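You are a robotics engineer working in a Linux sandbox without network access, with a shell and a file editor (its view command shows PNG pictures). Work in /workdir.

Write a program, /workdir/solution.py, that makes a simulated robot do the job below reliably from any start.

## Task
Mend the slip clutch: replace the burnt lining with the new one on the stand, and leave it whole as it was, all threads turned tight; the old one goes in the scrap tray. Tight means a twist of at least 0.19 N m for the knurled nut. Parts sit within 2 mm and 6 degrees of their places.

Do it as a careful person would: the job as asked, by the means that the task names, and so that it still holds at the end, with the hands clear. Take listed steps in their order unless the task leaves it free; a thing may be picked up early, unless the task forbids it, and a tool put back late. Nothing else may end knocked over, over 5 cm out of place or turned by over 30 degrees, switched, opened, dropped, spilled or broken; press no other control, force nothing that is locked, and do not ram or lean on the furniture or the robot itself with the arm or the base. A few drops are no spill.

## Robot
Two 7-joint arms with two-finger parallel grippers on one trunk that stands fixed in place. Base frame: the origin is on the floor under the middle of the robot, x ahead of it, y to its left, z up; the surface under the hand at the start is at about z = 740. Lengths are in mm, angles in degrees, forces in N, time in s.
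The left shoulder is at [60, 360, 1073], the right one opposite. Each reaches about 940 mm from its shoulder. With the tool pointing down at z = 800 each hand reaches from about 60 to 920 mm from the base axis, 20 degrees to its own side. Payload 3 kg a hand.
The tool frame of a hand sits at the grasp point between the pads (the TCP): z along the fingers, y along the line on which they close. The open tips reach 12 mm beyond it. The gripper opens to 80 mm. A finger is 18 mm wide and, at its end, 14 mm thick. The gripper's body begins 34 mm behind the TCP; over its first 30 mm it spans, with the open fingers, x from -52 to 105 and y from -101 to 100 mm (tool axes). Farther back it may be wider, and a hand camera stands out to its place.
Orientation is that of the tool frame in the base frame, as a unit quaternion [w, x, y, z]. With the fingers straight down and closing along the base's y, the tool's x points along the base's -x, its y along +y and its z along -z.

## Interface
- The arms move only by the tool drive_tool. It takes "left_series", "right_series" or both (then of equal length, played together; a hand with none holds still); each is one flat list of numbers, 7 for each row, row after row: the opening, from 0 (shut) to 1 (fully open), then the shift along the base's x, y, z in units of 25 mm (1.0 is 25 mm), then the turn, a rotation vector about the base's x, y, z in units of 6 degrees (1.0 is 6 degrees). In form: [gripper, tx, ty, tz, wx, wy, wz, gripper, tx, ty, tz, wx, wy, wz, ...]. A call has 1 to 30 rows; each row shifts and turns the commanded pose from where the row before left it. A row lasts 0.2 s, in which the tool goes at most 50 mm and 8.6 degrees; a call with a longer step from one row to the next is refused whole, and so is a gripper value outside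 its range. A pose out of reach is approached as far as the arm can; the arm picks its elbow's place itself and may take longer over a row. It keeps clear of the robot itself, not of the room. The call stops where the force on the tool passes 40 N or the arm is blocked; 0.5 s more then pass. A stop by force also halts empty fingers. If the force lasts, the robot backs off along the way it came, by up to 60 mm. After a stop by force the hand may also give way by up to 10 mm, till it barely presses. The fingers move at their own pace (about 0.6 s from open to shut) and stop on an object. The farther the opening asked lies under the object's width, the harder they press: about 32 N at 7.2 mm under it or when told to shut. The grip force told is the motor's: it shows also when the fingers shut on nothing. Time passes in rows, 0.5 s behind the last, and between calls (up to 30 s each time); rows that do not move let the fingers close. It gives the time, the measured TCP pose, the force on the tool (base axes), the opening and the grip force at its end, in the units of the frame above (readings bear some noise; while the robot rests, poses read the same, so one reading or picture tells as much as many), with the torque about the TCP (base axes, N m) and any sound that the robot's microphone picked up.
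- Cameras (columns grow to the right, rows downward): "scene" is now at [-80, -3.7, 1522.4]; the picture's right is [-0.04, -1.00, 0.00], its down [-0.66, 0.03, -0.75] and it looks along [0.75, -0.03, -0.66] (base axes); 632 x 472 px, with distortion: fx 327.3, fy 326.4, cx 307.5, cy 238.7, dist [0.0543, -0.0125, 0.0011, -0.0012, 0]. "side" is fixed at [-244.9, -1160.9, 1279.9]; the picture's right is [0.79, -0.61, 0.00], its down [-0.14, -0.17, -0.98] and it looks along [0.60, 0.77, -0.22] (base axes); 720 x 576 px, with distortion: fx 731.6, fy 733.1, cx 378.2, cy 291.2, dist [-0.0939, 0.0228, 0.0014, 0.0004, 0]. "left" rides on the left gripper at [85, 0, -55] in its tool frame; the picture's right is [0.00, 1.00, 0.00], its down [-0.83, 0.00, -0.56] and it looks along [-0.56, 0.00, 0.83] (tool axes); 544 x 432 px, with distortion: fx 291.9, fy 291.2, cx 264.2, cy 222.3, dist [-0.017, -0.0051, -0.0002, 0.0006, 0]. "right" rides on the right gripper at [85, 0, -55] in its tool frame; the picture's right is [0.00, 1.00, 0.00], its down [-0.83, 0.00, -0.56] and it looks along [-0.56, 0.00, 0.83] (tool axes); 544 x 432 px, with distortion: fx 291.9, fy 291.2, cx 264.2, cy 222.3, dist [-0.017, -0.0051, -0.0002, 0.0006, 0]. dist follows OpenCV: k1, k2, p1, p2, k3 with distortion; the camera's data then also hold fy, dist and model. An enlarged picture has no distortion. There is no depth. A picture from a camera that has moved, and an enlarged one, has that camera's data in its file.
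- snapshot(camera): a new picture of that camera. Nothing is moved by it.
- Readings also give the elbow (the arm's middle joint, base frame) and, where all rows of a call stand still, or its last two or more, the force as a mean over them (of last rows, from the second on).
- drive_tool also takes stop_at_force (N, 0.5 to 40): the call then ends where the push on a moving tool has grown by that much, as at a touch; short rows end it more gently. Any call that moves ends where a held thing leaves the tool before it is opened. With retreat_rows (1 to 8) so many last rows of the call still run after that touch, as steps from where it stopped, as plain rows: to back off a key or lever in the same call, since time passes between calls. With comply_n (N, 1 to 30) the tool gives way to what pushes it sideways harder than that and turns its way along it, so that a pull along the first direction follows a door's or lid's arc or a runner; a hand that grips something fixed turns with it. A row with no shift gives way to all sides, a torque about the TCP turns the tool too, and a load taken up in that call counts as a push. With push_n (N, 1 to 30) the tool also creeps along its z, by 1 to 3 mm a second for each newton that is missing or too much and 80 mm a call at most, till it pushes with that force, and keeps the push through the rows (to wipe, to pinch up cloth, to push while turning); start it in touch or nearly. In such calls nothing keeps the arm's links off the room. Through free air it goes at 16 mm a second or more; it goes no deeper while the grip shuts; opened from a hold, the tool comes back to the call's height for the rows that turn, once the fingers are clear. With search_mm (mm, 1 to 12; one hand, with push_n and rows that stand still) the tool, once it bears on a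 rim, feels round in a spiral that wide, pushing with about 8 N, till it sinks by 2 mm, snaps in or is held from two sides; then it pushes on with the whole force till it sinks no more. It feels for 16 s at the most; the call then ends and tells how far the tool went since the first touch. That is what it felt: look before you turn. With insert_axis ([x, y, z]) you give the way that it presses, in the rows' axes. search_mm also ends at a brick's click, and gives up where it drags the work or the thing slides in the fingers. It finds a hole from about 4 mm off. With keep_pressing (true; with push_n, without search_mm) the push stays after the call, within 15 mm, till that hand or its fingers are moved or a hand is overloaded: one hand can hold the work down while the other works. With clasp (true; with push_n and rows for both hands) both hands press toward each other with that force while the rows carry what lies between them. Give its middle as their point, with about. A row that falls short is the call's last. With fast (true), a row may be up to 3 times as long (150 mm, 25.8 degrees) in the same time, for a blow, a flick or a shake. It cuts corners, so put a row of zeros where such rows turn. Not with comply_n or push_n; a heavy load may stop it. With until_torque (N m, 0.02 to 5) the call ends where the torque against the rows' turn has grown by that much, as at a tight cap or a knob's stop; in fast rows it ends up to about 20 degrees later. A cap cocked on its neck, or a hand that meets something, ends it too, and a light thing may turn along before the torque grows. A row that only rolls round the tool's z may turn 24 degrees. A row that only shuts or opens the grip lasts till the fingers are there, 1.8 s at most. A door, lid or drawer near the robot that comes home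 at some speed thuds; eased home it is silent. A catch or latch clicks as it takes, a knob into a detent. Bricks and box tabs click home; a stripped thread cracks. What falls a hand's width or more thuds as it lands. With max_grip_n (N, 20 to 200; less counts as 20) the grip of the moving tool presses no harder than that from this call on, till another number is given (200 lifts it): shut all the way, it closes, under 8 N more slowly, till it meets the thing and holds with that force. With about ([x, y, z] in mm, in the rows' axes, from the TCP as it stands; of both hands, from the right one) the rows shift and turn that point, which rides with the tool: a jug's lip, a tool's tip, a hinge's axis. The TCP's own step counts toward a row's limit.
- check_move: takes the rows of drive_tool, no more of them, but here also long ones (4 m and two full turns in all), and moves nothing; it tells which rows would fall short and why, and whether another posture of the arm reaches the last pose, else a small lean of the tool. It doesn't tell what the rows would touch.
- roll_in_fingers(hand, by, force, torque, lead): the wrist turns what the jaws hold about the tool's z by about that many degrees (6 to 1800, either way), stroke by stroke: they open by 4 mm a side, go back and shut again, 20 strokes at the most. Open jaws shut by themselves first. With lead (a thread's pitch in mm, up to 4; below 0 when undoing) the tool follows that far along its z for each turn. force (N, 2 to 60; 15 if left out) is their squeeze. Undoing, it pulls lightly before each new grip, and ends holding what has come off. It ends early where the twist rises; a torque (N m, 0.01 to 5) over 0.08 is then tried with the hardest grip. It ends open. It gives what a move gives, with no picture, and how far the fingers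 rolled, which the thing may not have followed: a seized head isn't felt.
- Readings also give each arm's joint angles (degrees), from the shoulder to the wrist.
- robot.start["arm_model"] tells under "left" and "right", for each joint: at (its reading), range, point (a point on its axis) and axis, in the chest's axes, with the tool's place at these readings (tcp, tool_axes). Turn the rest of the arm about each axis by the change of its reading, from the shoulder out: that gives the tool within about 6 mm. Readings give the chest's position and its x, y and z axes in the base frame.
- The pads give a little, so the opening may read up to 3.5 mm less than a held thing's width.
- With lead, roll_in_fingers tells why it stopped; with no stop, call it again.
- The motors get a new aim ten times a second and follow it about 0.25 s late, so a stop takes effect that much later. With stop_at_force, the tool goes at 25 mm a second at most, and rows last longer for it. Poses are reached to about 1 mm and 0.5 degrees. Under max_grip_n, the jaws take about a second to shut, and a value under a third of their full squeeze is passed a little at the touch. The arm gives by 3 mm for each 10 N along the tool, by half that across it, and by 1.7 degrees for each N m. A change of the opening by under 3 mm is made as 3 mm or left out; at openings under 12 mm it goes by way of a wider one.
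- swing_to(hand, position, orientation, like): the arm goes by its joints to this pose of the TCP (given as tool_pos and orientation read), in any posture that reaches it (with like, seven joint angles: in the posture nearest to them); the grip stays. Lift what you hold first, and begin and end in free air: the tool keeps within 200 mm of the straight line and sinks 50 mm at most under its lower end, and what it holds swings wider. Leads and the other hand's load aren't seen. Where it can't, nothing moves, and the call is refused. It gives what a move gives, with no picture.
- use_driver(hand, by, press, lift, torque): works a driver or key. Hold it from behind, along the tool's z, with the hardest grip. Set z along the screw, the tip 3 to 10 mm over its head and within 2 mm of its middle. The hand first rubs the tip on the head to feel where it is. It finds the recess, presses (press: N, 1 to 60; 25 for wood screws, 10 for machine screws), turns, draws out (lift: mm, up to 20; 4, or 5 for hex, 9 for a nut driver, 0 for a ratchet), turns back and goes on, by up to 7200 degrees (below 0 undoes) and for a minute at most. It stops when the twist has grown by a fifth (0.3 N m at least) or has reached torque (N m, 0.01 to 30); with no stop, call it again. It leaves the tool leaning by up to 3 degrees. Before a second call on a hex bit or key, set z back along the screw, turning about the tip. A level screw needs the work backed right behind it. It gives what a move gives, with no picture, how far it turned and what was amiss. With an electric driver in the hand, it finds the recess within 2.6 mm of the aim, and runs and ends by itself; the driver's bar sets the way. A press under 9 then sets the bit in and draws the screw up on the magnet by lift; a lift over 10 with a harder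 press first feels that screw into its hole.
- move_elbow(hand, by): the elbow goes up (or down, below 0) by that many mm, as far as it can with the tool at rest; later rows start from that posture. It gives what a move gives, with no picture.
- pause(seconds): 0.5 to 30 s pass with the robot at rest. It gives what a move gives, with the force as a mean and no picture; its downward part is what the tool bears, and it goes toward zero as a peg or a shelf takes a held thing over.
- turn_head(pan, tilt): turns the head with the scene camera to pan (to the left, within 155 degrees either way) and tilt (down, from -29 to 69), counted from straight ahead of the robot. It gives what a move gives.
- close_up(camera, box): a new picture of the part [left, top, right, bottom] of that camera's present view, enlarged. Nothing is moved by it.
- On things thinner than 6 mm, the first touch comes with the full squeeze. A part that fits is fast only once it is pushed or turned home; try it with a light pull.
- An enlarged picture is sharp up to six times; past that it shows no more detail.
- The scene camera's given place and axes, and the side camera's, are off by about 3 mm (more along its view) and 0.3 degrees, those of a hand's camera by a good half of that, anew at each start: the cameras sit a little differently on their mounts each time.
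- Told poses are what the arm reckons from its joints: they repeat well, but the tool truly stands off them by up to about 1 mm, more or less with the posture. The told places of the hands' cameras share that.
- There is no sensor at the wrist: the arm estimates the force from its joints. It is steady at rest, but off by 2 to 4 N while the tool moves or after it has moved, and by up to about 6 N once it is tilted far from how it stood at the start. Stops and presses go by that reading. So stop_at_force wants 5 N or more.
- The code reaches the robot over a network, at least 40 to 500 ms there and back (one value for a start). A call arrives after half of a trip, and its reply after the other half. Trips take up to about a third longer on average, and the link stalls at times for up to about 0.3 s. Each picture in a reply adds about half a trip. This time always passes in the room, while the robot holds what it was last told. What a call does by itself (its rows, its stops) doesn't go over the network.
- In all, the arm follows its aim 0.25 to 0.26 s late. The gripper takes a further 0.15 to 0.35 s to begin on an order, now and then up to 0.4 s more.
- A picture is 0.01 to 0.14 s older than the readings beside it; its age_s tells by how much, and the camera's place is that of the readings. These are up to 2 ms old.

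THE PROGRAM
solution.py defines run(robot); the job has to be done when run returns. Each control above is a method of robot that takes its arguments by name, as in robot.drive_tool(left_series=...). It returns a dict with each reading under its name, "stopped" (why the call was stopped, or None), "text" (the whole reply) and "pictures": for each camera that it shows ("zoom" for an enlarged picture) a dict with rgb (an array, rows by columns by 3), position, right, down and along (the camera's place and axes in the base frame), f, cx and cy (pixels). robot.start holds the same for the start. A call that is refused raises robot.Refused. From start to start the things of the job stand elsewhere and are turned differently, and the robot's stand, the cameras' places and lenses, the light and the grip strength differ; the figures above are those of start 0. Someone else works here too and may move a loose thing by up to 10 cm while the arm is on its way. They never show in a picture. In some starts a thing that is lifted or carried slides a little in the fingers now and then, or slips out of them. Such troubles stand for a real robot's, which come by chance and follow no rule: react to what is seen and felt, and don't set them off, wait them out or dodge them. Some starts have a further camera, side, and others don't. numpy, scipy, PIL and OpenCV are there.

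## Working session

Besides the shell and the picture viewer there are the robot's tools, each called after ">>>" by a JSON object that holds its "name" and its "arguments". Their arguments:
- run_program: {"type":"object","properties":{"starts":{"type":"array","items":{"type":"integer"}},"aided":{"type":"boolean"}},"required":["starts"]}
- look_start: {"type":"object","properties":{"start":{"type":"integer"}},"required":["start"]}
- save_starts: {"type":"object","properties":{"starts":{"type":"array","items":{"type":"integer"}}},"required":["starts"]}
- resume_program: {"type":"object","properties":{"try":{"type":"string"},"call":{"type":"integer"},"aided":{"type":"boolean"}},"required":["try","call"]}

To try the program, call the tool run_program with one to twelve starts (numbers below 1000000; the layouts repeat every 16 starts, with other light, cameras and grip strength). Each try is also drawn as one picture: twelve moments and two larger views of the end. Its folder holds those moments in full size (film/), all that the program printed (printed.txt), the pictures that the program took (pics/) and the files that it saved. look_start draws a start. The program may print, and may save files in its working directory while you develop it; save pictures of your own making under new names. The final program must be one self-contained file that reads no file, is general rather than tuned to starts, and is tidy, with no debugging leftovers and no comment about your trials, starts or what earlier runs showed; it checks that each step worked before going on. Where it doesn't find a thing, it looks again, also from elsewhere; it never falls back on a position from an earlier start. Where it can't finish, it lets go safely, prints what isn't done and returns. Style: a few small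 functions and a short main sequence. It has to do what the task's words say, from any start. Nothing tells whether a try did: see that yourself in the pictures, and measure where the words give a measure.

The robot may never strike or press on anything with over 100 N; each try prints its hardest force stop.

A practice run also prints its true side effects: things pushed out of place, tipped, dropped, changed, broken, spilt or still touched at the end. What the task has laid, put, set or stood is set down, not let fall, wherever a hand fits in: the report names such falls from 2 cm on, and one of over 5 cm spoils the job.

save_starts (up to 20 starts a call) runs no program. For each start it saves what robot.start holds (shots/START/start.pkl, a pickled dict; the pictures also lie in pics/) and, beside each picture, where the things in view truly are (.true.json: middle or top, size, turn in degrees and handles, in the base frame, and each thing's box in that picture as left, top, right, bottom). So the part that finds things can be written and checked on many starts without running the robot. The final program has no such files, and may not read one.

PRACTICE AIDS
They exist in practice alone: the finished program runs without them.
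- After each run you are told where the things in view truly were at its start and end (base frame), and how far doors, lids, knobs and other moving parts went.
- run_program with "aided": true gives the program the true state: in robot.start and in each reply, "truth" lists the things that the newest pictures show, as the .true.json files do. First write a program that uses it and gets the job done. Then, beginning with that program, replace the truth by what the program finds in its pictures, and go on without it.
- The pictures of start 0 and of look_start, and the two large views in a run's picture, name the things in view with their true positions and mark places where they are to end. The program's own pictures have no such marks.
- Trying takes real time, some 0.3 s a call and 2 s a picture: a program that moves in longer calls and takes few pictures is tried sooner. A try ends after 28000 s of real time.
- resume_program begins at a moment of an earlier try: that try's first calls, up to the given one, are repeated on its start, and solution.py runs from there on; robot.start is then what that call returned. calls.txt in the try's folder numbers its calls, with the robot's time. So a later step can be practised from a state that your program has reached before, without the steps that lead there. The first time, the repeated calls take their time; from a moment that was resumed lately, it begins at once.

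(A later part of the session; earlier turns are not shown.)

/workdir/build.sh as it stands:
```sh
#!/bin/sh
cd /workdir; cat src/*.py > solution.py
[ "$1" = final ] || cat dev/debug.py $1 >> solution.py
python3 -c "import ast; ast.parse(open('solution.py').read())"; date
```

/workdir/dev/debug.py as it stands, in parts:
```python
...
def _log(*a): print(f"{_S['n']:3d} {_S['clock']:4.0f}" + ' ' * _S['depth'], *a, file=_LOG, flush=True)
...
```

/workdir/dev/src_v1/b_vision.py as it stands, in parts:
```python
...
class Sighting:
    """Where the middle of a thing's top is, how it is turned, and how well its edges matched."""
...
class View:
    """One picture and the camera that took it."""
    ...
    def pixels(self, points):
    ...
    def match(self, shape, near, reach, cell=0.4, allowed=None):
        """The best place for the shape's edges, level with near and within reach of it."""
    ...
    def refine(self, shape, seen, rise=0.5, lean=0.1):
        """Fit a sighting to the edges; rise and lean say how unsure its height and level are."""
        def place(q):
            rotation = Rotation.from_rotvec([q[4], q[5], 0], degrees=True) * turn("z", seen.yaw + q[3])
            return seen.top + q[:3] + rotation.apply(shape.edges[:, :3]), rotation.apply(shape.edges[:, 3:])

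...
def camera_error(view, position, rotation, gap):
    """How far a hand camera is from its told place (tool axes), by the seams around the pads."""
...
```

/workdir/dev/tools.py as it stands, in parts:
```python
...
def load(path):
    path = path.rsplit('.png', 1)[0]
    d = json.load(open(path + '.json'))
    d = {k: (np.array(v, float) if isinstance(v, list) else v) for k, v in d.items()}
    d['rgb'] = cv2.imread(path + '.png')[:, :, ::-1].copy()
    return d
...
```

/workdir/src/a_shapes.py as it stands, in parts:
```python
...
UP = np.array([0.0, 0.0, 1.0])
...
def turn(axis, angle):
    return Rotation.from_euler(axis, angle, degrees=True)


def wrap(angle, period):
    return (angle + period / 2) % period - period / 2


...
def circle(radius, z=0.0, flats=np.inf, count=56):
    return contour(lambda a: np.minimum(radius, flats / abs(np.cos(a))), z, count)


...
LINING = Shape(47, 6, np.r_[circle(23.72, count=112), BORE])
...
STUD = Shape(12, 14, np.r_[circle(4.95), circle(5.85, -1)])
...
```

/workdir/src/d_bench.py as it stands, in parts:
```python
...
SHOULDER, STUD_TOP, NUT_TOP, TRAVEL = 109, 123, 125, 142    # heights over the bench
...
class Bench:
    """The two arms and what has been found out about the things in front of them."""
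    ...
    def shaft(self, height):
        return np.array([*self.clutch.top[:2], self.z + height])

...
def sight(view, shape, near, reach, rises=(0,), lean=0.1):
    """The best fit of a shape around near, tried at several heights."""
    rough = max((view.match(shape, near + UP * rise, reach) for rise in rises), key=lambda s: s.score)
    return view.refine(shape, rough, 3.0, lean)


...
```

```bash
cd /workdir; cat > dev/sum.sh <<'E'
#!/bin/sh
# mishaps of each run
for d in runs/$1_*; do echo "== $d"; grep '!!\|>> .*\(sound\|reach\|block\|left the\|slid\|slip\)' $d/log.txt | cut -c1-${2:-130} | sed 's/  */ /g' | head -${3:-12}; done
E
cat > dev/seg.sh <<'E'
#!/bin/sh
# seg.sh RUN FROM TO
awk -v a=$2 -v b=$3 '$1>=a && $1<=b' runs/$1/log.txt | grep -v " pic " | sed 's/  */ /g; s/\[ /[/g; s/ \]/]/g; s/, / /g' | cut -c1-${4:-125}
E
chmod +x dev/*.sh; dev/sum.sh 012
```

```text
== runs/012_start0
139 425 >> ['heard: thud', 'stopped in row 7 (left hand): the held thing left the tool; the commanded pose is now the measured
139 425 !! Mishap('the burnt lining is not in the fingers')
154 456 >> ['right hand out of reach, approached as far as the arm can: row 9 (row 9: joint 7 at its end (1 is at the shoulder)
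154 456 !! Mishap('the right hand did not get over [657. 146.]')
169 485 >> ['right hand out of reach, approached as far as the arm can: row 9 (row 9: joint 7 at its end (1 is at the shoulder)
169 485 !! Mishap('the right hand did not get over [657. 146.]')
184 515 >> ['right hand out of reach, approached as far as the arm can: row 9 (row 9: joint 7 at its end (1 is at the shoulder)
184 515 !! Mishap('the right hand did not get over [657. 146.]')
199 546 >> ['right hand out of reach, approached as far as the arm can: row 9 (row 9: joint 7 at its end (1 is at the shoulder)
199 546 !! Mishap('the right hand did not get over [657. 146.]')
214 576 >> ['right hand out of reach, approached as far as the arm can: row 9 (row 9: joint 7 at its end (1 is at the shoulder)
214 576 !! Mishap('the right hand did not get over [657. 146.]')
== runs/012_start11
255 657 !! Mishap('the upper lining has shifted in the fingers')
271 685 !! Mishap('there is no place for the upper lining there')
286 716 !! Mishap('there is no place for the upper lining there')
302 749 !! Mishap('there is no place for the upper lining there')
318 781 !! Mishap('there is no place for the upper lining there')
334 813 !! Mishap('there is no place for the upper lining there')
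350 847 !! Mishap('there is no place for the upper lining there')
364 873 !! Mishap('the left hand did not get over [718. 437.]')
380 901 !! Mishap('there is no place for the upper lining there')
395 932 !! Mishap('there is no place for the upper lining there')
== runs/012_start14
239 622 !! Mishap('the upper lining has shifted in the fingers')
279 685 !! Mishap('the upper lining has shifted in the fingers')
== runs/012_start2
== runs/012_start5
 85 335 !! Mishap('the fingers do not get down beside the pressure plate')
202 608 !! Mishap('the fingers do not get down beside the new lining')
334 863 !! Mishap('the left hand could not rise')
354 904 !! Mishap('there is no place for the keyed washer there')
374 950 !! Mishap('there is no place for the keyed washer there')
394 994 !! Mishap('there is no place for the keyed washer there')
== runs/012_start7
197 533 !! Mishap('the new lining has shifted in the fingers')
217 573 !! Mishap('there is no place for the new lining there')
237 615 !! Mishap('there is no place for the new lining there')
257 659 !! Mishap('there is no place for the new lining there')
277 704 !! Mishap('there is no place for the new lining there')
297 744 !! Mishap('there is no place for the new lining there')
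317 787 !! Mishap('there is no place for the new lining there')
329 811 !! Mishap('the left hand did not get over [830. 230.]')
348 846 !! Mishap('there is no place for the new lining there')
```

```bash
cd /workdir && dev/seg.sh 012_start11 246 271 | grep -v "find_patch\|match"; echo; dev/seg.sh 012_start5 81 86; echo;  dev/seg.sh 012_start5 198 203; echo; dev/seg.sh 012_start5 324 336
```

```text
246 646 . l [788.8 198.9 856.8] (26,45) gap 46.2 f [0.4 3.9 0.4] [18 41 -5 96 -76 25 -73] 
246 646 T lining (790.0 199.0 858.0) -87.0 0
247 646 refine 47 <[790.07 198.78 862.31] yaw -0.0 s 0.94 lean [0.1 -0.1]> rough 0.84
247 646 refine 12 <[790.08 199.63 863.91] yaw -0.0 s 0.88 lean [0. -0.]> rough 0.90
248 648 . l [788.5 198.7 852.8] (26,45) gap 46.2 f [0.6 4.0 1.5] [18 41 -5 96 -76 25 -72] 
248 648 T lining (790.0 199.0 854.0) -87.0 0
248 648 line_up -> 741.5
249 650 . l [788.9 199.1 848.] (26,45) gap 46.2 f [1.5 3.4 2.1] [18 42 -6 96 -77 25 -72] STOP
250 652 . l [788.8 199.6 856.3] (26,45) gap 46.2 f [0.9 2.1 1.0] [18 41 -5 96 -76 25 -73] 
250 652 T lining (790.0 200.0 858.0) -87.0 0
251 652 refine 47 <[790.34 198.58 862.88] yaw 0.0 s 0.92 lean [0.3 -0.3]> rough 0.86
251 652 refine 12 <[790.12 199.53 863.91] yaw -0.0 s 0.86 lean [0. -0.]> rough 0.88
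252 653 . l [789. 198.2 852.9] (26,45) gap 46.2 f [0.5 2.0 0.2] [18 41 -5 96 -76 25 -73] 
252 653 line_up -> 741.5
253 655 . l [788.9 198.8 848.2] (26,45) gap 46.2 f [1.0 3.1 0.2] [18 42 -6 96 -76 25 -72] STOP
253 655 T lining (790.0 199.0 850.0) -87.0 0
254 657 . l [789. 198.5 856.6] (26,45) gap 46.2 f [-1.0 3.1 0.4] [18 41 -5 96 -76 25 -73] 
255 657 refine 47 <[791.39 198.72 861.16] yaw 0.0 s 0.79 lean [-3.4 14.1]> rough 0.86
255 657 refine 12 <[790.12 199.62 863.9] yaw -0.0 s 0.86 lean [0. -0.]> rough 0.90
255 657 !! Mishap('the upper lining has shifted in the fingers')
255 657 RECOVER upper lining
256 658 . l [789. 198.5 856.6] (26,45) gap 46.2 f [-0.9 3.1 0.3] [18 41 -5 96 -76 25 -73] 
257 660 . l [789. 199.2 883.6] (26,45) gap 46.2 f [-0.8 1.2 0.1] [17 38 -4 97 -73 26 -76] 
257 660 T lining (790.0 199.0 885.0) -87.0 0
258 661 . r [600.3 -429.1 961.5] (-10,0) gap 57.5 f [-0.1 -0.4 -1.5] [-12 6 5 126 -1 48 -177] 
258 661 T lining (790.0 199.0 884.0) -87.0 0
259 663 . l [720.7 328.6 970.7] (-0,35) gap 46.2 f [1.5 1.6 0.5] [-24 18 23 123 -38 8 -147] 
259 663 T lining (722.0 329.0 972.0) -113.0 11
261 665 . l [721.6 109.1 971.3] (-0,35) gap 46.2 f [-0.7 3.7 2.2] [4 24 17 109 -52 22 -118] 
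261 665 T lining (723.0 109.0 972.0) -113.0 11
263 668 . l [832.3 478.8 971.5] (0,34) gap 46.2 f [-0.3 2.5 0.6] [-38 39 32 94 -31 20 -171] 
263 668 T lining (834.0 479.0 972.0) -112.0 11
264 668 T lining (833.0 479.0 972.0) -112.0 11
265 671 . l [600.7 429.1 961.3] (10,0) gap 46.2 f [1.3 1.4 0.1] [-51 9 44 126 -8 48 -171] 
265 671 T lining (595.0 428.0 961.0) -97.0 45
266 674 . r [720.8 -128.6 972.5] (0,34) gap 79.5 f [0.1 -1.8 -0.6] [16 22 2 112 -38 17 -128] 
266 674 T lining (595.0 427.0 962.0) -97.0 45
267 674 T lining (595.0 428.0 962.0) -97.0 45
267 674 PUT left(42,0) room 12 [716.9 435.4 755.9]
268 677 . r [599.7 -429.2 961.5] (-10,0) gap 79.5 f [0.2 -1.0 -1.0] [-15 6 8 126 -1 48 -177] 
269 679 . l [718.3 433.7 883.4] (41,0) gap 46.2 f [1.2 0.3 0.9] [-33 35 30 100 -23 50 -131] 
269 679 T lining (713.0 429.0 883.0) -65.0 45
270 684 . l [718.3 434.5 774.1] (41,0) gap 46.2 f [-1.4 -0.3 1.1] [-29 47 25 99 -28 41 -128] 
270 684 T lining (713.0 430.0 774.0) -65.0 45
271 685 . l [718.1 434.5 774.1] (41,0) gap 46.2 f [-1.2 -0.1 0.0] [-29 47 25 99 -28 41 -128] STOP
271 685 !! Mishap('there is no place for the upper lining there')
271 685 RECOVER upper lining

 81 325 . l [804.7 238.5 880.8] (26,45) gap 61.2 f [1.5 -1.0 -0.1] [18 39 -10 96 -70 21 -80] 
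 82 327 . l [789.4 51. 880.3] (26,45) gap 61.2 f [0.8 -0.8 -1.0] [29 47 -2 82 -61 38 -80] 
 83 327 refine 50 <[790.18 50.52 816.91] yaw 0.1 s 0.75 lean [0. 0.]> rough 0.65
 83 327 inspect -> True
 84 329 . l [789. 49.7 880.9] (26,45) gap 61.2 f [0.0 -1.0 -1.7] [29 47 -2 82 -62 38 -80] 
 85 335 . l [789.3 50.6 813.] (26,45) gap 61.2 f [0.3 -1.1 0.7] [30 54 -4 79 -64 35 -75] STOP
 85 335 !! Mishap('the fingers do not get down beside the pressure plate')
 85 335 RECOVER pressure plate
 86 339 . l [789.2 50.4 880.6] (26,45) gap 61.2 f [0.0 -1.4 -1.8] [29 47 -2 82 -61 38 -80] 

198 597 . l [647.4 31.5 879.8] (6,45) gap 58.3 f [0.8 -0.5 -0.6] [26 28 4 113 -90 26 -64] 
199 602 . l [647.7 30.8 787.1] (6,45) gap 58.3 f [1.7 -0.9 -1.7] [28 40 2 107 -102 26 -51] 
200 602 refine 47 <[650.01 30.31 745.75] yaw -0.0 s 0.97 lean [0. -0.]> rough 0.97
200 602 inspect -> True
201 604 . l [647.2 30. 786.8] (6,45) gap 58.3 f [1.9 -0.9 -2.2] [28 40 2 107 -102 26 -51] 
202 608 . l [646.8 30.2 745.1] (6,45) gap 58.3 f [-1.6 -1.1 1.0] [29 45 2 104 -106 27 -46] STOP
202 608 !! Mishap('the fingers do not get down beside the new lining')
202 608 RECOVER new lining
203 614 . l [646.8 30. 879.9] (6,45) gap 58.3 f [-1.2 -1.4 -1.8] [27 28 4 112 -90 26 -64] 

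324 843 . l [786.5 49.5 880.4] (26,45) gap 42.8 f [-0.1 -2.4 0.7] [25 47 3 82 -65 40 -79] 
325 843 refine 31.5 <[789.33 49.79 840.57] yaw 0.0 s 0.93 lean [-0. 0.]> rough 0.95
325 843 inspect -> True
325 843 mount -> True
325 843 MOUNT keyed washer
325 843 PICK left(36,45) room 7 keyed washer
326 846 . l [801.9 300.4 881.3] (36,45) gap 49.8 f [-0.7 -1.8 -1.2] [11 38 -6 97 -71 27 -76] 
327 850 . l [802.2 300.5 787.9] (36,45) gap 49.8 f [-0.8 -2.3 -0.1] [14 49 -9 92 -78 24 -66] 
328 850 refine 39 <[806.22 301.64 760.07] yaw 4.7 s 0.98 lean [-0. 0.]> rough 0.97
328 850 inspect -> True
329 852 . l [802.1 300.6 787.9] (36,45) gap 49.8 f [-0.8 -2.1 0.0] [14 49 -9 92 -78 24 -66] 
330 856 . l [802.4 300.2 753.9] (36,45) gap 49.8 f [-1.0 -1.5 0.9] [14 54 -10 89 -79 23 -62] STOP
331 857 . l [801.6 300.8 754.1] (36,45) gap 49.8 f [0.4 -2.3 -1.3] [14 54 -10 89 -79 23 -62] 
332 859 . l [801.7 300.7 754.1] (36,45) gap 38.2 f [0.4 -2.3 -1.4] [14 54 -10 89 -79 23 -62] 
332 859 T keyed washer (805.0 303.0 758.0) -85.0 0
333 861 . l [802. 300.7 773.7] (36,45) gap 38.2 f [0.3 -0.4 -1.3] [14 51 -10 91 -78 23 -64] 
333 861 T keyed washer (806.0 303.0 778.0) -85.0 0
334 863 . l [801.3 300.9 879.5] (36,45) gap 38.2 f [0.4 -0.3 -0.5] [12 38 -6 98 -71 27 -76] 
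334 863 T keyed washer (805.0 303.0 884.0) -85.0 0
334 863 !! Mishap('the left hand could not rise')
334 863 RECOVER keyed washer
335 864 . l [802.1 300.8 880.3] (36,45) gap 38.2 f [-1.5 -1.3 -0.2] [12 38 -6 97 -70 27 -76] 
335 864 T keyed washer (806.0 303.0 884.0) -85.0 0
336 865 . l [802.1 300.9 882.6] (36,45) gap 38.2 f [-0.4 -2.3 -1.4] [12 38 -6 97 -70 27 -76] 
336 865 T keyed washer (806.0 303.0 886.0) -85.0 0
```

```bash
cd /workdir && dev/seg.sh 012_start0 136 154 200 | grep -v "find_patch\|match 200"; grep -h "stopped\|STOP" runs/007*/log.txt runs/00[3-6]*/printed.txt 2>/dev/null | grep -i "asked" | cut -c1-400 | head -3
```

```text
136 417 . l [789.7 149.1 792.5] (26,45) gap 46.2 f [0.3 0.0 -1.2] [23 51 -6 88 -76 27 -68] 
136 417 T burnt lining (790.0 150.0 793.0) -89.0 0
137 421 . l [789.9 149. 883.6] (26,45) gap 46.2 f [0.6 0.1 -0.9] [21 40 -3 93 -70 30 -78] 
137 421 T burnt lining (790.0 150.0 884.0) -89.0 0
137 421 meeting_place -> [649.1 149.1 740.2]
137 421 PUT left(15,45) room 12 [649.1 149.1 740.2]
138 423 . l [649.2 149.9 883.3] (15,45) gap 46.2 f [-0.4 1.2 -1.2] [27 22 -7 122 -94 22 -57] 
138 423 T burnt lining (649.0 150.0 884.0) -99.0 0
139 425 . l [649.4 149.9 849.6] (15,45) gap 36.4 f [0.1 0.4 -0.5] [27 26 -7 120 -100 23 -50] STOP
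139 425 >> ['heard: thud' 'stopped in row 7 (left hand): the held thing left the tool; the commanded pose is now the measured one']
139 425 T burnt lining (647.0 149.0 744.0) -96.0 3
139 425 !! Mishap('the burnt lining is not in the fingers')
139 425 RECOVER burnt lining
140 426 . l [649.2 149.9 849.7] (15,45) gap 0.0 f [0.0 0.6 -0.2] [27 26 -7 120 -100 22 -50] 
140 426 T burnt lining (647.0 149.0 743.0) -96.0 0
141 427 . l [649.2 150. 849.7] (15,45) gap 58.1 f [-0.1 0.7 -0.5] [27 26 -7 120 -100 22 -50] 
142 430 . l [648.7 150. 882.4] (15,45) gap 58.1 f [0.2 1.2 -1.8] [26 22 -7 122 -94 22 -57] 
143 430 . r [599.4 -429.7 960.] (-10,0) gap 79.9 f [-1.2 -0.3 -0.5] [-28 7 21 126 -4 47 -175] 
144 432 . l [720.8 330.6 970.7] (-0,34) gap 79.9 f [-0.8 1.6 -1.4] [-20 18 20 123 -33 8 -152] 
146 434 . l [600.1 430.4 960.3] (10,0) gap 79.9 f [0.2 0.0 0.0] [-38 7 31 126 -5 47 -174] 
147 438 . r [718.8 -130.6 970.4] (-0,34) gap 79.9 f [1.1 0.5 -0.4] [5 22 14 112 -49 19 -121] 
148 438 SEARCH burnt lining [649.1 149.1 740.2]
149 442 . r [599.6 -429.6 960.3] (-10,0) gap 79.9 f [-0.6 1.2 -0.4] [-29 7 22 126 -3 47 -175] 
150 444 . l [719.7 110.1 971.] (0,34) gap 79.9 f [0.0 0.8 -0.7] [0 24 22 109 -54 23 -117] 
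151 444 match 47 <[647.85 147.51 748.2] yaw 0.0 s 0.80 lean [0. 0.]>
151 444 match 47 <[652.85 147.51 760.2] yaw 0.0 s 0.83 lean [0. 0.]>
151 444 match 47 <[656.85 145.51 772.2] yaw 0.0 s 0.84 lean [0. 0.]>
152 447 . l [599.7 430.6 960.6] (10,0) gap 79.9 f [-0.1 -0.7 0.3] [-37 7 30 126 -5 47 -174] 
153 453 . r [599.5 -430. 959.6] (40,0) gap 79.9 f [0.4 0.4 -0.1] [58 16 -67 126 20 49 118] 
154 456 . r [627.5 -137.8 920.] (41,0) gap 79.9 f [-0.1 0.6 -1.5] [86 94 -101 107 91 101 119] 
154 456 >> ['right hand out of reach approached as far as the arm can: row 9 (row 9: joint 7 at its end (1 is at the shoulder); short by 14.0 mm and 0.0 degrees)']
154 456 !! Mishap('the right hand did not get over [657. 146.]')
154 456 RECOVER burnt lining
down t 200.1 pos [810.1 319.5 772.2] e [ 0.16  0.49 90.08] gap 36.7 31.5 f [0.4 1.  1.1] tq [-0.02  0.08  0.1 ] stopped in row 13 (left hand): the force on the tool changed by as much as was asked; the commanded pose now lies on the row's line, as far along as the tool got
   >> ["left joints allow a turn about the tool's z of: [320.0, -40.0]", "stopped in row 13 (left hand): the force on the tool changed by as much as was asked; the commanded pose now lies on the row's line, as far along as the tool got"]
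```

```bash
cd /workdir && cat > src/c_arm.py <<'E'


# ---------------------------------------------------------------- arms

CAMERA_MOUNT = np.array([85.0, 0.0, -55.0])
PLAY = 11       # how much wider than a part the fingers open


class Mishap(Exception):
    """A step went wrong."""


def hand_pose(yaw, lean):
    """Fingers down and camera on the far side, then leant so that they point towards yaw."""
    return turn("z", yaw) * turn("y", -lean) * turn("x", 180)


def lean_of(rotation):
    return 5 * round(np.degrees(np.arccos(min(1.0, -rotation.apply(UP)[2]))) / 5)


def tip_offset(rotation):
    """From the TCP to the lowest spot of the pads: their end's middle, or a corner when leant."""
    return rotation.apply([9 * (1 - min(lean_of(rotation), 45) / 45) ** 2 - 9, 0, 12])


class Arm:
    """One arm with its hand and camera. Places are those of the fingertips."""

    def __init__(self, robot, side):
        self.robot, self.side = robot, side
        self.outward = 1 if side == "left" else -1
        self.shoulder = np.array([60, 360 * self.outward, 1073])
        self.read(robot.start)
        self.aim, self.pose, self.opening = self.tcp, self.rotation, self.gap
        self.load, self.grasp = None, None      # the part in the fingers, and how it was taken
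        self.lens = robot.start["pictures"][side]
        self.lens_axes = self.rotation.inv().as_matrix() @ View(self.lens).axes
        self.bias = self.tcp + self.rotation.apply(CAMERA_MOUNT) - self.lens["position"]
        self.error = camera_error(View(self.lens, self.bias), self.tcp, self.rotation, self.gap)

    def read(self, reply):
        self.tcp = np.array(reply[self.side + "_tool_pos"])
        self.rotation = Rotation.from_quat(np.roll(reply[self.side + "_orientation"], -1))
        self.gap = reply[self.side + "_finger_gap"]
        return reply

    @property
    def tip(self):
        return self.aim + tip_offset(self.pose)

    @property
    def yaw(self):
        x, y, _ = self.pose.apply([0, 1, 0])
        return self.unwound(np.degrees(np.arctan2(x, -y)), self.tip)

    def bearing(self, place, swing):
        """The yaw that lies outward by swing from the line from the shoulder to place."""
        x, y, _ = place - self.shoulder
        return np.degrees(np.arctan2(y, x)) + self.outward * swing

    def unwound(self, yaw, place):
        """The same yaw, counted the way round that the wrist can turn."""
        middle = self.bearing(place, 130)
        return middle + wrap(yaw - middle, 360)

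    def reaches(self, tip, pose):
        """Whether the wrist stays within the length of upper arm and forearm."""
        along = pose.apply(UP)
        flange = tip - tip_offset(pose) - 207 * along - self.shoulder
        return np.hypot(np.linalg.norm(np.cross(flange, along)) - 88, flange @ along) < 712

    def drive(self, path, **options):
        """Lead the TCP through these places and poses, one a row. True if it got all the way."""
        for first in range(0, len(path), 30):
            series = []
            for aim, pose in path[first:first + 30]:
                spin = (pose * self.pose.inv()).as_rotvec(degrees=True)
                series += np.r_[self.opening / 80, (aim - self.aim) / 25, spin / 6].tolist()
                self.aim, self.pose = aim, pose
            reply = self.read(self.robot.drive_tool(**{self.side + "_series": series}, **options))
            short = "out of reach" in reply["text"]
            if short or "the measured one" in reply["text"]:
                self.pose = self.rotation
            if short or reply["stopped"]:
                self.aim = self.tcp
                return False
        return True

    def move(self, tip, yaw=None, lean=None, step=35.0, sway=0.0, **options):
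        """Go straight there. With sway, circle ever less on the way, which undoes friction."""
        yaws = self.yaw, self.yaw if yaw is None else self.unwound(yaw, tip)
        leans = lean_of(self.pose), lean_of(self.pose) if lean is None else lean
        shift = tip - tip_offset(hand_pose(yaws[1], leans[1])) - self.aim
        rows = max(np.linalg.norm(shift) / step, np.hypot(np.ptp(yaws), np.ptp(leans)) / 7, sway * 19)
        path = []
        for row, share in enumerate(np.linspace(0, 1, int(rows) + 2)[1:]):
            aside = turn("z", 60 * row).apply([sway * (1 - share), 0, 0])
            pose = hand_pose(np.interp(share, (0, 1), yaws), np.interp(share, (0, 1), leans))
            path.append((self.aim + share * shift + aside, pose))
        return self.drive(path, **options)

    def level(self, z, step=25.0, **options):
        return self.move(np.array([*self.tip[:2], z]), step=step, **options)

    def feel(self, z, force=8, step=2.5, sway=0.0):
        """Go to height z unless something is met on the way. True if something was."""
        return not self.level(z, step, sway=sway, stop_at_force=force)

    def grip(self, opening):
        self.opening = opening
        self.drive([(self.aim, self.pose)])

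    def holds(self):
        return self.load is not None and abs(self.gap - self.load.shape.width) < 4

    def release(self):
        self.grip(self.load.shape.width + PLAY)
        self.load = None

    def roll(self, **options):
        """Turn what lies between the fingers, stroke by stroke. True if that ended early."""
        reply = self.read(self.robot.roll_in_fingers(hand=self.side, **options))
        self.aim, self.pose, self.opening = self.tcp, self.rotation, self.gap
        return bool(reply["stopped"])

    def look(self, point=None, reach=0.0):
        """A picture from the hand: the whole view, or enlarged to what is within reach of point."""
        if point is None:
            picture = self.robot.snapshot(camera=self.side)["pictures"][self.side]
        else:
            whole = View(self.lens)
            whole.eye = self.tcp + self.rotation.apply(CAMERA_MOUNT + self.error)
            whole.axes = self.rotation.as_matrix() @ self.lens_axes
            corners = whole.pixels(point + circle(reach)[:, :3])
            size = np.array(whole.rgb.shape[1::-1])
            low = np.clip(corners.min(0), 0, size - 60)
            box = np.r_[low, np.clip(corners.max(0), low + 60, size)].astype(int)
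            picture = self.robot.close_up(camera=self.side, box=box.tolist())["pictures"]["zoom"]
        view = View(picture, self.bias + self.rotation.apply(self.error))
        self.rotation = Rotation.from_matrix(view.axes @ self.lens_axes.T)
        self.tcp = view.eye - self.rotation.apply(CAMERA_MOUNT + self.error)
        return view
E
cat > dev/resume.py <<'E'

import pickle as _pk, types as _ty
def _resume(robot, start, yc, z=740):
    """A Bench for a resumed try (bias/error computed offline and pasted in as _CAL)."""
    robot.start['pictures'] = {c: robot.snapshot(camera=c)['pictures'][c] for c in ('left', 'right')}
    b = Bench(robot); b.z = z
    for a in b.arms: a.error = np.array(_CAL[a.side])
    b.clutch = Sighting(np.array([790, yc, 750.]), 0, 1); b.board = Sighting(np.array([760, yc + 230, 755.]), 0, 1); b.tray = Sighting(np.array([680, yc - 260, 780.]), 0, 1)
    return b
E
cat > dev/cal.py <<'E'
import pickle,types,sys,os
exec(''.join(open('/workdir/src/'+f).read() for f in ('a_shapes.py','b_vision.py','c_arm.py')))
r=types.SimpleNamespace(start=pickle.load(open(f'/workdir/shots/{sys.argv[1]}/start.pkl','rb')))
print('_CAL =',{s:Arm(r,s).error.tolist() for s in ('left','right')})
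E
python3 dev/cal.py 11 > /tmp/cal.py
cat dev/resume.py /tmp/cal.py - > /tmp/x.py <<'E'
def _run(robot):
    b = _resume(robot, 11, 200, 740.9); arm = b.left; arm.opening = 0
    np.set_printoptions(precision=2)
    def see():
        top = arm.tip + UP * 6; stud = b.shaft(STUD_TOP)
        view = arm.look((top + stud) / 2, 38)
        held = sight(view, LINING, top, 7, (-3, 0), 10)
        stud = view.refine(STUD, view.match(STUD, stud, 3, 0.25), 0.1)
        return held, stud
    arm.level(arm.tip[2], sway=1.5)
    for d in ([.3,0],[0,.3],[-.5,0],[0,-.5],[.2,.2],[0,0]):
        arm.move(arm.tip + [*d, 0], sway=1.5); _log('RES sway', arm.tcp - arm.aim)
    arm.level(arm.tip[2] - 4, 0.6); _log('RES plain down', arm.tcp - arm.aim)
    arm.level(arm.tip[2] + 6); _log('RES plain up', arm.tcp - arm.aim)
    arm.level(arm.tip[2] - 3, sway=1.5); _log('RES sway down', arm.tcp - arm.aim)
    arm.level(arm.tip[2] - 3, .6); _log('RES plain down', arm.tcp - arm.aim)
    arm.level(arm.tip[2] + 6)
    arm.level(arm.tip[2] - 3, sway=1.5)
    held, stud = see()
    centre = arm.tip + (stud.top - held.top) * [1, 1, 0]
    zero = arm.tip[2] - (held.top[2] - 6 - b.z)
    for r in (0, .6, 1.0, 1.4):
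        for a in (0, 90, 180, 270) if r else (0,):
            p = centre + turn('z', a).apply([r, 0, 0])
            arm.move(np.r_[p[:2], zero + SHOULDER + 1], sway=1.5)
            t0 = arm.tcp + tip_offset(arm.pose) - centre
            s = arm.feel(zero + SHOULDER - 5, 12, 0.3, sway=1.5)
            z1 = arm.tcp[2] + tip_offset(arm.pose)[2] - zero
            s2 = s or arm.feel(zero + SHOULDER - 12, 8, 1.2)
            t1 = arm.tcp + tip_offset(arm.pose) - centre
            arm.level(zero + SHOULDER + 8, 4)
            arm.level(zero + SHOULDER + 5, sway=1.5)
            held, stud = see()
            _log('RES try', r, a, 'start', t0[:2], 'stop', s, s2, 'z %.1f' % z1, 'end', t1[:2], 'lean', held.lean.as_rotvec(degrees=True)[:2])
            centre = arm.tip + (stud.top - held.top) * [1, 1, 0]
E
./build.sh /tmp/x.py
```

```text
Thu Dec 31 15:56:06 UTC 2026
```

>>> {"name": "resume_program", "arguments": {"try": "012_start11", "call": 246, "aided": true}}

```text
start 11: the program ran to its end; ended at 1019 s after 94 calls; force stops 0; side effects: cl upper is still touched; picture: runs/013_start11/film.png
truly, at the start (base frame, mm): lining middle [810.0, -21.0, 769.0], turned -86.0 degrees; clutch sprocket middle [790.0, 200.0, 800.0], turned -90.0 degrees; lining middle [790.0, 200.0, 807.0], turned -90.0 degrees; pressure plate middle [790.0, 200.0, 814.0], turned -90.0 degrees; clutch spring middle [790.0, 200.0, 830.0], turned -90.0 degrees; keyed washer middle [790.0, 200.0, 845.0], turned -90.0 degrees; knurled nut middle [790.0, 200.0, 857.0], turned -90.0 degrees; burnt lining middle [790.0, 200.0, 793.0], turned -90.0 degrees; scrap tray top [680.0, -60.0, 744.0], turned -90.0 degrees; scrap tray middle [680.0, -60.0, 760.0], turned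 -90.0 degrees; ribbed board middle [760.0, 430.0, 747.0], turned -90.0 degrees
truly, at the end (base frame, mm): lining middle [790.0, 200.0, 793.0], turned -63.0 degrees; clutch sprocket middle [790.0, 200.0, 800.0], turned -90.0 degrees; lining middle [789.0, 198.0, 856.0], turned -87.0 degrees; pressure plate middle [722.0, 504.0, 759.0], turned -68.0 degrees; clutch spring middle [804.0, 387.0, 767.0], turned -78.0 degrees; keyed washer middle [805.0, 450.0, 758.0], turned -74.0 degrees; knurled nut middle [805.0, 514.0, 763.0], turned 168.0 degrees; burnt lining middle [681.0, -59.0, 747.0], turned -129.0 degrees; scrap tray top [680.0, -60.0, 744.0], turned -90.0 degrees; stand middle [810.0, -21.0, 757.0], turned -86.0 degrees; ribbed board middle [760.0, 430.0, 747.0], turned -90.0 degrees; slip clutch leaflet middle [1070.0, 196.0, 873.0], turned -101.0 degrees; scrap tray middle [680.0, -60.0, 760.0], turned -90.0 degrees
```

```bash
cd /workdir && grep "RES\|CRASH\|Error" runs/013_start11/log.txt | cut -c1-150
```

```text
  4  661 RES sway [ 0.64  0.28 -0.11]
  5  668 RES sway [ 0.14 -0.22 -0.11]
  6  674 RES sway [ 0.44 -0.02 -0.01]
  7  680 RES sway [ 0.54 -0.52 -0.31]
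  8  687 RES sway [ 0.84 -0.42 -0.31]
  9  694 RES sway [ 0.94 -0.02  0.19]
 10  696 RES plain down [ 0.84 -0.22 -0.11]
 11  697 RES plain up [ 1.04 -0.12 -0.61]
 12  703 RES sway down [ 0.14 -0.12 -0.51]
 13  705 RES plain down [-0.06 -0.12  0.29]
 22  736 RES try 0 0 start [ 0.27 -0.02] stop False False z 103.0 end [ 0.27 -0.02] lean [-0.11 -0.62]
 28  760 RES try 0.6 0 start [ 1.32 -0.26] stop False False z 104.5 end [ 0.42 -0.36] lean [-0.19 -0.33]
 34  784 RES try 0.6 90 start [0.24 0.44] stop False False z 107.0 end [-0.06 -0.36] lean [ 0.11 -0.08]
 40  808 RES try 0.6 180 start [-0.52 -0.94] stop False False z 107.2 end [-0.42 -0.84] lean [ 0.25 -0.11]
 46  831 RES try 0.6 270 start [-0.65 -1.29] stop False True z 107.4 end [-0.55 -1.19] lean [-0.02 -0.5 ]
 52  855 RES try 1.0 0 start [ 0.71 -1.  ] stop False False z 105.6 end [ 0.51 -0.4 ] lean [-0.1  -0.09]
 58  878 RES try 1.0 90 start [-0.48  0.19] stop False True z 107.1 end [-0.28  0.09] lean [0.14 0.04]
 64  902 RES try 1.0 180 start [-0.77  0.76] stop False False z 104.4 end [-0.87  0.26] lean [ 0.29 -0.16]
 70  925 RES try 1.0 270 start [-0.84 -1.25] stop False True z 107.0 end [-0.44 -0.95] lean [-0.13 -0.25]
 76  949 RES try 1.4 0 start [ 0.9  -0.31] stop False False z 105.3 end [ 0.5  -0.91] lean [-0.2  -0.34]
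 82  972 RES try 1.4 90 start [-0.29  0.22] stop False True z 107.0 end [-0.49 -0.18] lean [-0.02 -0.41]
 88  995 RES try 1.4 180 start [-1.9   0.86] stop False False z 106.7 end [-1.3   0.76] lean [ 0.05 -0.51]
 94 1019 RES try 1.4 270 start [-0.63 -1.34] stop False True z 107.6 end [-0.43 -0.24] lean [ 0.1  -0.59]
```

```bash
cd /workdir && dev/seg.sh 013_start11 16 59 | grep -v " T \|refine 12" | sed 's/(26,45) gap 46.[0-9]//; s/\[[-0-9 ]*\] *\(STOP\)\?$/\1/'
```

```text
 16 712 refine 47 <[789.4 199.06 861.61] yaw 0.0 s 0.92 lean [0.24 -0.18]> rough 0.86
 17 719 . l [789.17 199.53 849.26]  f [-0.3 1.6 0.2] 
 18 726 . l [789.03 199.52 844.05]  f [-0.1 2.3 1.4] 
 19 728 . l [789.14 199.56 836.96]  f [-1.0 2.4 2.1] 
 20 730 . l [789.23 199.02 856.85]  f [-0.4 2.4 1.5] 
 21 736 . l [788.77 198.93 853.96]  f [0.8 1.8 2.8] 
 22 736 refine 47 <[789.6 199.29 859.74] yaw -0.0 s 0.94 lean [-0.11 -0.62]> rough 0.90
 22 736 RES try 0 0 start [0.27 -0.02] stop False False z 103.0 end [0.27 -0.02] lean [-0.11 -0.62]
 23 743 . l [790.07 199.93 850.86]  f [0.4 2.4 1.6] 
 24 750 . l [789.13 199.75 845.55]  f [-3.4 0.7 2.1] 
 25 752 . l [789.13 199.85 838.05]  f [-0.6 1.6 1.8] 
 26 754 . l [790.13 199.92 857.85]  f [-0.5 2.1 2.2] 
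 27 760 . l [789.37 199.34 854.66]  f [-0.6 1.8 1.0] 
 28 760 refine 47 <[790.01 199.8 860.25] yaw -0.0 s 0.92 lean [-0.19 -0.33]> rough 0.91
 28 760 RES try 0.6 0 start [1.32 -0.26] stop False False z 104.5 end [0.42 -0.36] lean [-0.19 -0.33]
 29 767 . l [789.03 200.72 851.75]  f [0.7 1.5 1.1] 
 30 774 . l [788.87 200.43 848.06]  f [-0.2 2.0 5.3] 
 31 776 . l [788.77 199.94 839.36]  f [1.4 -0.8 3.1] 
 32 777 . l [788.83 200.82 859.05]  f [-0.3 1.5 1.4] 
 33 784 . l [789.07 200.03 856.06]  f [-0.4 2.1 0.4] 
 34 784 refine 47 <[789.54 200.36 861.64] yaw 0.0 s 0.92 lean [0.11 -0.08]> rough 0.89
 34 784 RES try 0.6 90 start [0.24 0.44] stop False False z 107.0 end [-0.06 -0.36] lean [0.11 -0.08]
 35 791 . l [788.04 199.46 852.36]  f [-1.0 2.7 -0.3] 
 36 797 . l [787.87 199.43 848.26]  f [1.5 3.2 3.4] 
 37 799 . l [788.13 199.53 839.25]  f [0.6 2.7 0.5] 
 38 801 . l [787.77 199.54 859.96]  f [-0.3 1.9 0.9] 
 39 808 . l [787.67 199.74 856.96]  f [0.4 1.7 1.0] 
 40 808 refine 47 <[788.26 200.11 862.51] yaw 0.0 s 0.92 lean [0.25 -0.11]> rough 0.89
 40 808 RES try 0.6 180 start [-0.52 -0.94] stop False False z 107.2 end [-0.42 -0.84] lean [0.25 -0.11]
 41 815 . l [788.53 198.82 853.55]  f [0.4 1.9 2.5] 
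 42 821 . l [788.77 198.83 848.46]  f [-0.9 3.0 0.2] 
 43 823 . l [788.67 198.93 848.06]  f [-0.5 3.2 0.8] STOP
 44 824 . l [788.93 198.42 857.55]  f [-0.3 2.2 0.0] 
 45 831 . l [788.73 198.35 854.45]  f [-0.8 2.1 1.2] 
 46 831 refine 47 <[789.5 198.39 860.31] yaw -0.0 s 0.96 lean [-0.02 -0.5]> rough 0.89
 46 831 RES try 0.6 270 start [-0.65 -1.29] stop False True z 107.4 end [-0.55 -1.19] lean [-0.02 -0.5]
 47 838 . l [789.43 199.22 851.75]  f [-1.3 1.0 1.5] 
 48 844 . l [789.17 199.64 846.66]  f [-0.2 1.6 2.3] 
 49 846 . l [789.23 199.85 838.95]  f [0.6 1.4 2.0] 
 50 848 . l [789.87 199.03 858.56]  f [-0.5 3.5 0.4] 
 51 855 . l [789.67 199.13 856.06]  f [-0.6 3.2 1.3] 
 52 855 refine 47 <[790.35 199.21 861.64] yaw -0.0 s 0.90 lean [-0.1 -0.09]> rough 0.88
 52 855 RES try 1.0 0 start [0.71 -1.] stop False False z 105.6 end [0.51 -0.4] lean [-0.1 -0.09]
 53 862 . l [788.57 200.83 853.06]  f [-0.2 2.5 0.7] 
 54 868 . l [788.58 200.61 848.16]  f [0.7 0.8 5.6] 
 55 870 . l [788.81 200.68 847.96]  f [-0.1 2.0 2.8] STOP
 56 871 . l [788.59 201.11 857.75]  f [0.0 1.8 0.5] 
 57 878 . l [788.16 201.18 855.55]  f [-0.3 1.9 1.2] 
 58 878 refine 47 <[789.02 201.48 861.17] yaw 0.0 s 0.95 lean [0.14 0.04]> rough 0.87
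 58 878 RES try 1.0 90 start [-0.48 0.19] stop False True z 107.1 end [-0.28 0.09] lean [0.14 0.04]
 59 885 . l [788.56 199.98 852.35]  f [-0.9 2.8 1.1] 
```

```bash
cd /workdir && cat > /tmp/x.py <<'E'

def _run(robot):
    np.set_printoptions(precision=2)
    arm = Arm(robot, 'left')
    arm.move(np.array([740, 300, 950.]), 26, 45); _log('RES big', arm.tcp - arm.aim)
    def back(label):
        arm.move(arm.tip + [0, 10, 10]); arm.move(home); _log('RES', label, arm.tcp - arm.aim)
    home = arm.tip
    back('ref'); back('ref')
    for d in (0.04, 0.138, 0.286, 0.62, 1.13):
        p = arm.tcp
        arm.drive([(arm.aim + np.array([d, 0, -d]) * (i + 1), arm.pose) for i in range(30)]); _log('RES', d, d * 30, arm.tcp - p)
        back('after')
    for k in range(3):
        arm.level(arm.tip[2] - 4, sway=1.5); _log('RES sway', arm.tcp - arm.aim)
        back('after')
    for k in range(4):
        r = robot.pause(seconds=3); arm.read(r); _log('RES pause', arm.tcp - arm.aim)
E
./build.sh /tmp/x.py
```

```text
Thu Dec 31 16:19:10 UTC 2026
```

>>> {"name": "run_program", "arguments": {"starts": [11], "aided": true}}

```text
start 11: the program ran to its end; ended at 93 s after 33 calls; force stops 0; side effects: none; picture: runs/014_start11/film.png
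truly, at the start (base frame, mm): lining middle [810.0, -21.0, 769.0], turned -86.0 degrees; clutch sprocket middle [790.0, 200.0, 800.0], turned -90.0 degrees; lining middle [790.0, 200.0, 807.0], turned -90.0 degrees; pressure plate middle [790.0, 200.0, 814.0], turned -90.0 degrees; clutch spring middle [790.0, 200.0, 830.0], turned -90.0 degrees; keyed washer middle [790.0, 200.0, 845.0], turned -90.0 degrees; knurled nut middle [790.0, 200.0, 857.0], turned -90.0 degrees; burnt lining middle [790.0, 200.0, 793.0], turned -90.0 degrees; scrap tray top [680.0, -60.0, 744.0], turned -90.0 degrees; scrap tray middle [680.0, -60.0, 760.0], turned -90.0 degrees; ribbed board middle [760.0, 430.0, 747.0], turned -90.0 degrees
truly, at the end (base frame, mm): lining middle [810.0, -21.0, 769.0], turned -86.0 degrees; clutch sprocket middle [790.0, 200.0, 800.0], turned -90.0 degrees; lining middle [790.0, 200.0, 807.0], turned -90.0 degrees; pressure plate middle [790.0, 200.0, 814.0], turned -90.0 degrees; clutch spring middle [790.0, 200.0, 830.0], turned -90.0 degrees; keyed washer middle [790.0, 200.0, 845.0], turned -90.0 degrees; knurled nut middle [790.0, 200.0, 857.0], turned -90.0 degrees; burnt lining middle [790.0, 200.0, 793.0], turned -90.0 degrees; scrap tray top [680.0, -60.0, 744.0], turned -90.0 degrees; ribbed board middle [760.0, 430.0, 747.0], turned -90.0 degrees; slip clutch leaflet middle [1070.0, 196.0, 873.0], turned -101.0 degrees; scrap tray middle [680.0, -60.0, 760.0], turned -90.0 degrees; stand middle [810.0, -21.0, 757.0], turned -86.0 degrees
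```

```bash
cd /workdir && grep "RES\|CRASH\|Error" runs/014_start11/log.txt | cut -c1-150
```

```text
  1    6 RES big [ 0.71  1.43 -0.25]
  3    8 RES ref [ 0.61  1.43 -0.15]
  5   10 RES ref [ 1.21  0.93 -0.05]
  6   16 RES 0.04 1.2 [0.1 0.  0.2]
  8   18 RES after [-0.29  1.13  1.65]
  9   25 RES 0.138 4.140000000000001 [ 3.1  0.3 -2.9]
 11   27 RES after [-1.29  1.43  2.95]
 12   34 RES 0.286 8.58 [ 8.6  0.  -9.2]
 14   35 RES after [-0.99  0.93  2.25]
 15   42 RES 0.62 18.6 [ 18.    0.4 -17.5]
 17   44 RES after [-1.79  0.63  2.45]
 18   51 RES 1.13 33.9 [ 33.1   0.4 -32.6]
 20   53 RES after [-2.29  1.33  3.55]
 21   59 RES sway [-2.29  0.83  5.15]
 23   61 RES after [-1.89  0.63  4.85]
 24   68 RES sway [-2.59  1.23  6.05]
 26   70 RES after [-2.49  0.63  6.85]
 27   76 RES sway [-2.29  0.93  7.35]
 29   78 RES after [-3.09  1.13  7.15]
 30   82 RES pause [-3.09  1.13  7.15]
 31   86 RES pause [-3.09  1.13  7.15]
 32   89 RES pause [-3.09  1.13  7.15]
 33   93 RES pause [-3.09  1.13  7.15]
```

```bash
cd /workdir && python3 - <<'E'
p='src/c_arm.py'; s=open(p).read()
s=s.replace("""                spin = (pose * self.pose.inv()).as_rotvec(degrees=True)
                series += np.r_[self.opening / 80, (aim - self.aim) / 25, spin / 6].tolist()
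                self.aim, self.pose = aim, pose
""","""                shift = np.round(aim - self.aim, 1)     # the robot counts in tenths
                spin = (pose * self.pose.inv()).as_rotvec(degrees=True)
                series += np.r_[self.opening / 80, shift / 25, spin / 6].tolist()
                self.aim, self.pose = self.aim + shift, pose
""")
open(p,'w').write(s)
E
cat dev/resume.py /tmp/cal.py - > /tmp/x.py <<'E'
def _run(robot):
    b = _resume(robot, 11, 200, 740.9); arm = b.left; arm.opening = 0
    np.set_printoptions(precision=2)
    def see():
        top = arm.tip + UP * 6; stud = b.shaft(STUD_TOP)
        view = arm.look((top + stud) / 2, 38)
        held = sight(view, LINING, top, 7, (-3, 0), 10)
        stud = view.refine(STUD, view.match(STUD, stud, 3, 0.25), 0.1)
        return held, stud
    arm.level(arm.tip[2], sway=1.5)
    for d in ([.3,0],[0,.3],[-.5,0],[0,-.5]):
        arm.move(arm.tip + [*d, 0], sway=1.5); _log('RES sway', arm.tcp - arm.aim)
    arm.level(arm.tip[2] - 4, 0.6); _log('RES plain down', arm.tcp - arm.aim)
    arm.level(arm.tip[2] + 6); _log('RES plain up', arm.tcp - arm.aim)
    arm.level(arm.tip[2] - 3, sway=1.5); _log('RES sway down', arm.tcp - arm.aim)
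    held, stud = see()
    centre = arm.tip + (stud.top - held.top) * [1, 1, 0]
    zero = arm.tip[2] - (held.top[2] - 6 - b.z)
    for r in (0, .6, 1.1):
        for a in (0, 90, 180, 270) if r else (0, 0):
            p = centre + turn('z', a).apply([r, 0, 0])
            arm.move(np.r_[p[:2], zero + SHOULDER + 1])
            s = arm.feel(zero + SHOULDER - 6, 12, 0.3, sway=1.5)
            z1 = arm.tcp[2] + tip_offset(arm.pose)[2] - zero
            s2 = s or arm.feel(zero + SHOULDER - 12, 8, 1.2)
            t1 = arm.tcp + tip_offset(arm.pose) - centre
            arm.level(zero + SHOULDER + 8, 4)
            arm.level(zero + SHOULDER + 4, sway=1.5)
            held, stud = see()
            _log('RES try', r, a, 'stop', s, s2, 'z %.1f' % z1, 'end', t1[:2], 'seen', (held.top - stud.top)[:2], 'lean', held.lean.as_rotvec(degrees=True)[:2])
            centre = arm.tip + (stud.top - held.top) * [1, 1, 0]
            zero = arm.tip[2] - (held.top[2] - 6 - b.z)
E
./build.sh /tmp/x.py
```

```text
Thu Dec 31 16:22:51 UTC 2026
```

>>> {"name": "resume_program", "arguments": {"try": "012_start11", "call": 246, "aided": true}}

```text
start 11: the program ran to its end; ended at 871 s after 71 calls; force stops 0; side effects: cl upper is still touched; picture: runs/015_start11/film.png
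truly, at the start (base frame, mm): lining middle [810.0, -21.0, 769.0], turned -86.0 degrees; clutch sprocket middle [790.0, 200.0, 800.0], turned -90.0 degrees; lining middle [790.0, 200.0, 807.0], turned -90.0 degrees; pressure plate middle [790.0, 200.0, 814.0], turned -90.0 degrees; clutch spring middle [790.0, 200.0, 830.0], turned -90.0 degrees; keyed washer middle [790.0, 200.0, 845.0], turned -90.0 degrees; knurled nut middle [790.0, 200.0, 857.0], turned -90.0 degrees; burnt lining middle [790.0, 200.0, 793.0], turned -90.0 degrees; scrap tray top [680.0, -60.0, 744.0], turned -90.0 degrees; scrap tray middle [680.0, -60.0, 760.0], turned -90.0 degrees; ribbed board middle [760.0, 430.0, 747.0], turned -90.0 degrees
truly, at the end (base frame, mm): lining middle [790.0, 200.0, 793.0], turned -63.0 degrees; clutch sprocket middle [790.0, 200.0, 800.0], turned -90.0 degrees; lining middle [790.0, 199.0, 855.0], turned -87.0 degrees; pressure plate middle [722.0, 504.0, 759.0], turned -68.0 degrees; clutch spring middle [804.0, 387.0, 767.0], turned -78.0 degrees; keyed washer middle [805.0, 450.0, 758.0], turned -74.0 degrees; knurled nut middle [805.0, 514.0, 763.0], turned 168.0 degrees; burnt lining middle [681.0, -59.0, 747.0], turned -129.0 degrees; scrap tray top [680.0, -60.0, 744.0], turned -90.0 degrees; stand middle [810.0, -21.0, 757.0], turned -86.0 degrees; ribbed board middle [760.0, 430.0, 747.0], turned -90.0 degrees; slip clutch leaflet middle [1070.0, 196.0, 873.0], turned -101.0 degrees; scrap tray middle [680.0, -60.0, 760.0], turned -90.0 degrees
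```

```bash
cd /workdir && grep "RES\|CRASH\|Error" runs/015_start11/log.txt | cut -c1-150
```

```text
  4  661 RES sway [-0.2  0.5  0. ]
  5  668 RES sway [ 0.5 -0.3 -0.5]
  6  674 RES sway [ 0.2  0.6 -0.2]
  7  681 RES sway [ 0.6 -0.1  0. ]
  8  683 RES plain down [0.5 0.  0.3]
  9  684 RES plain up [0.3 0.3 0. ]
 10  690 RES sway down [0.4 0.3 0.1]
 17  708 RES try 0 0 stop False False z 103.2 end [0.29 0.62] seen [-0.32  0.28] lean [ 0.37 -0.3 ]
 23  726 RES try 0 0 stop False False z 102.6 end [0.18 0.48] seen [ 0.04 -0.9 ] lean [ 0.2  -0.46]
 29  744 RES try 0.6 0 stop False False z 103.1 end [0.54 0.1 ] seen [0.61 0.44] lean [-0.15 -0.18]
 35  762 RES try 0.6 90 stop False False z 103.0 end [0.11 0.54] seen [0.29 0.53] lean [ 0.12 -0.02]
 41  780 RES try 0.6 180 stop False False z 102.7 end [-0.01  0.13] seen [-0.72 -0.16] lean [ 0.17 -0.16]
 47  798 RES try 0.6 270 stop False False z 103.4 end [0.08 0.14] seen [ 0.1 -0.4] lean [ 0.14 -0.17]
 53  816 RES try 1.1 0 stop False False z 103.0 end [0.9 0.3] seen [1.35 0.01] lean [0.07 0.12]
 59  834 RES try 1.1 90 stop False False z 102.8 end [0.65 0.41] seen [-0.49  0.92] lean [-0.04 -0.1 ]
 65  852 RES try 1.1 180 stop False False z 102.7 end [-0.29  0.02] seen [-0.81  0.5 ] lean [-0.03 -0.36]
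 71  870 RES try 1.1 270 stop False False z 103.1 end [ 0.69 -0.1 ] seen [-0.46 -1.44] lean [ 0.05 -0.35]
```

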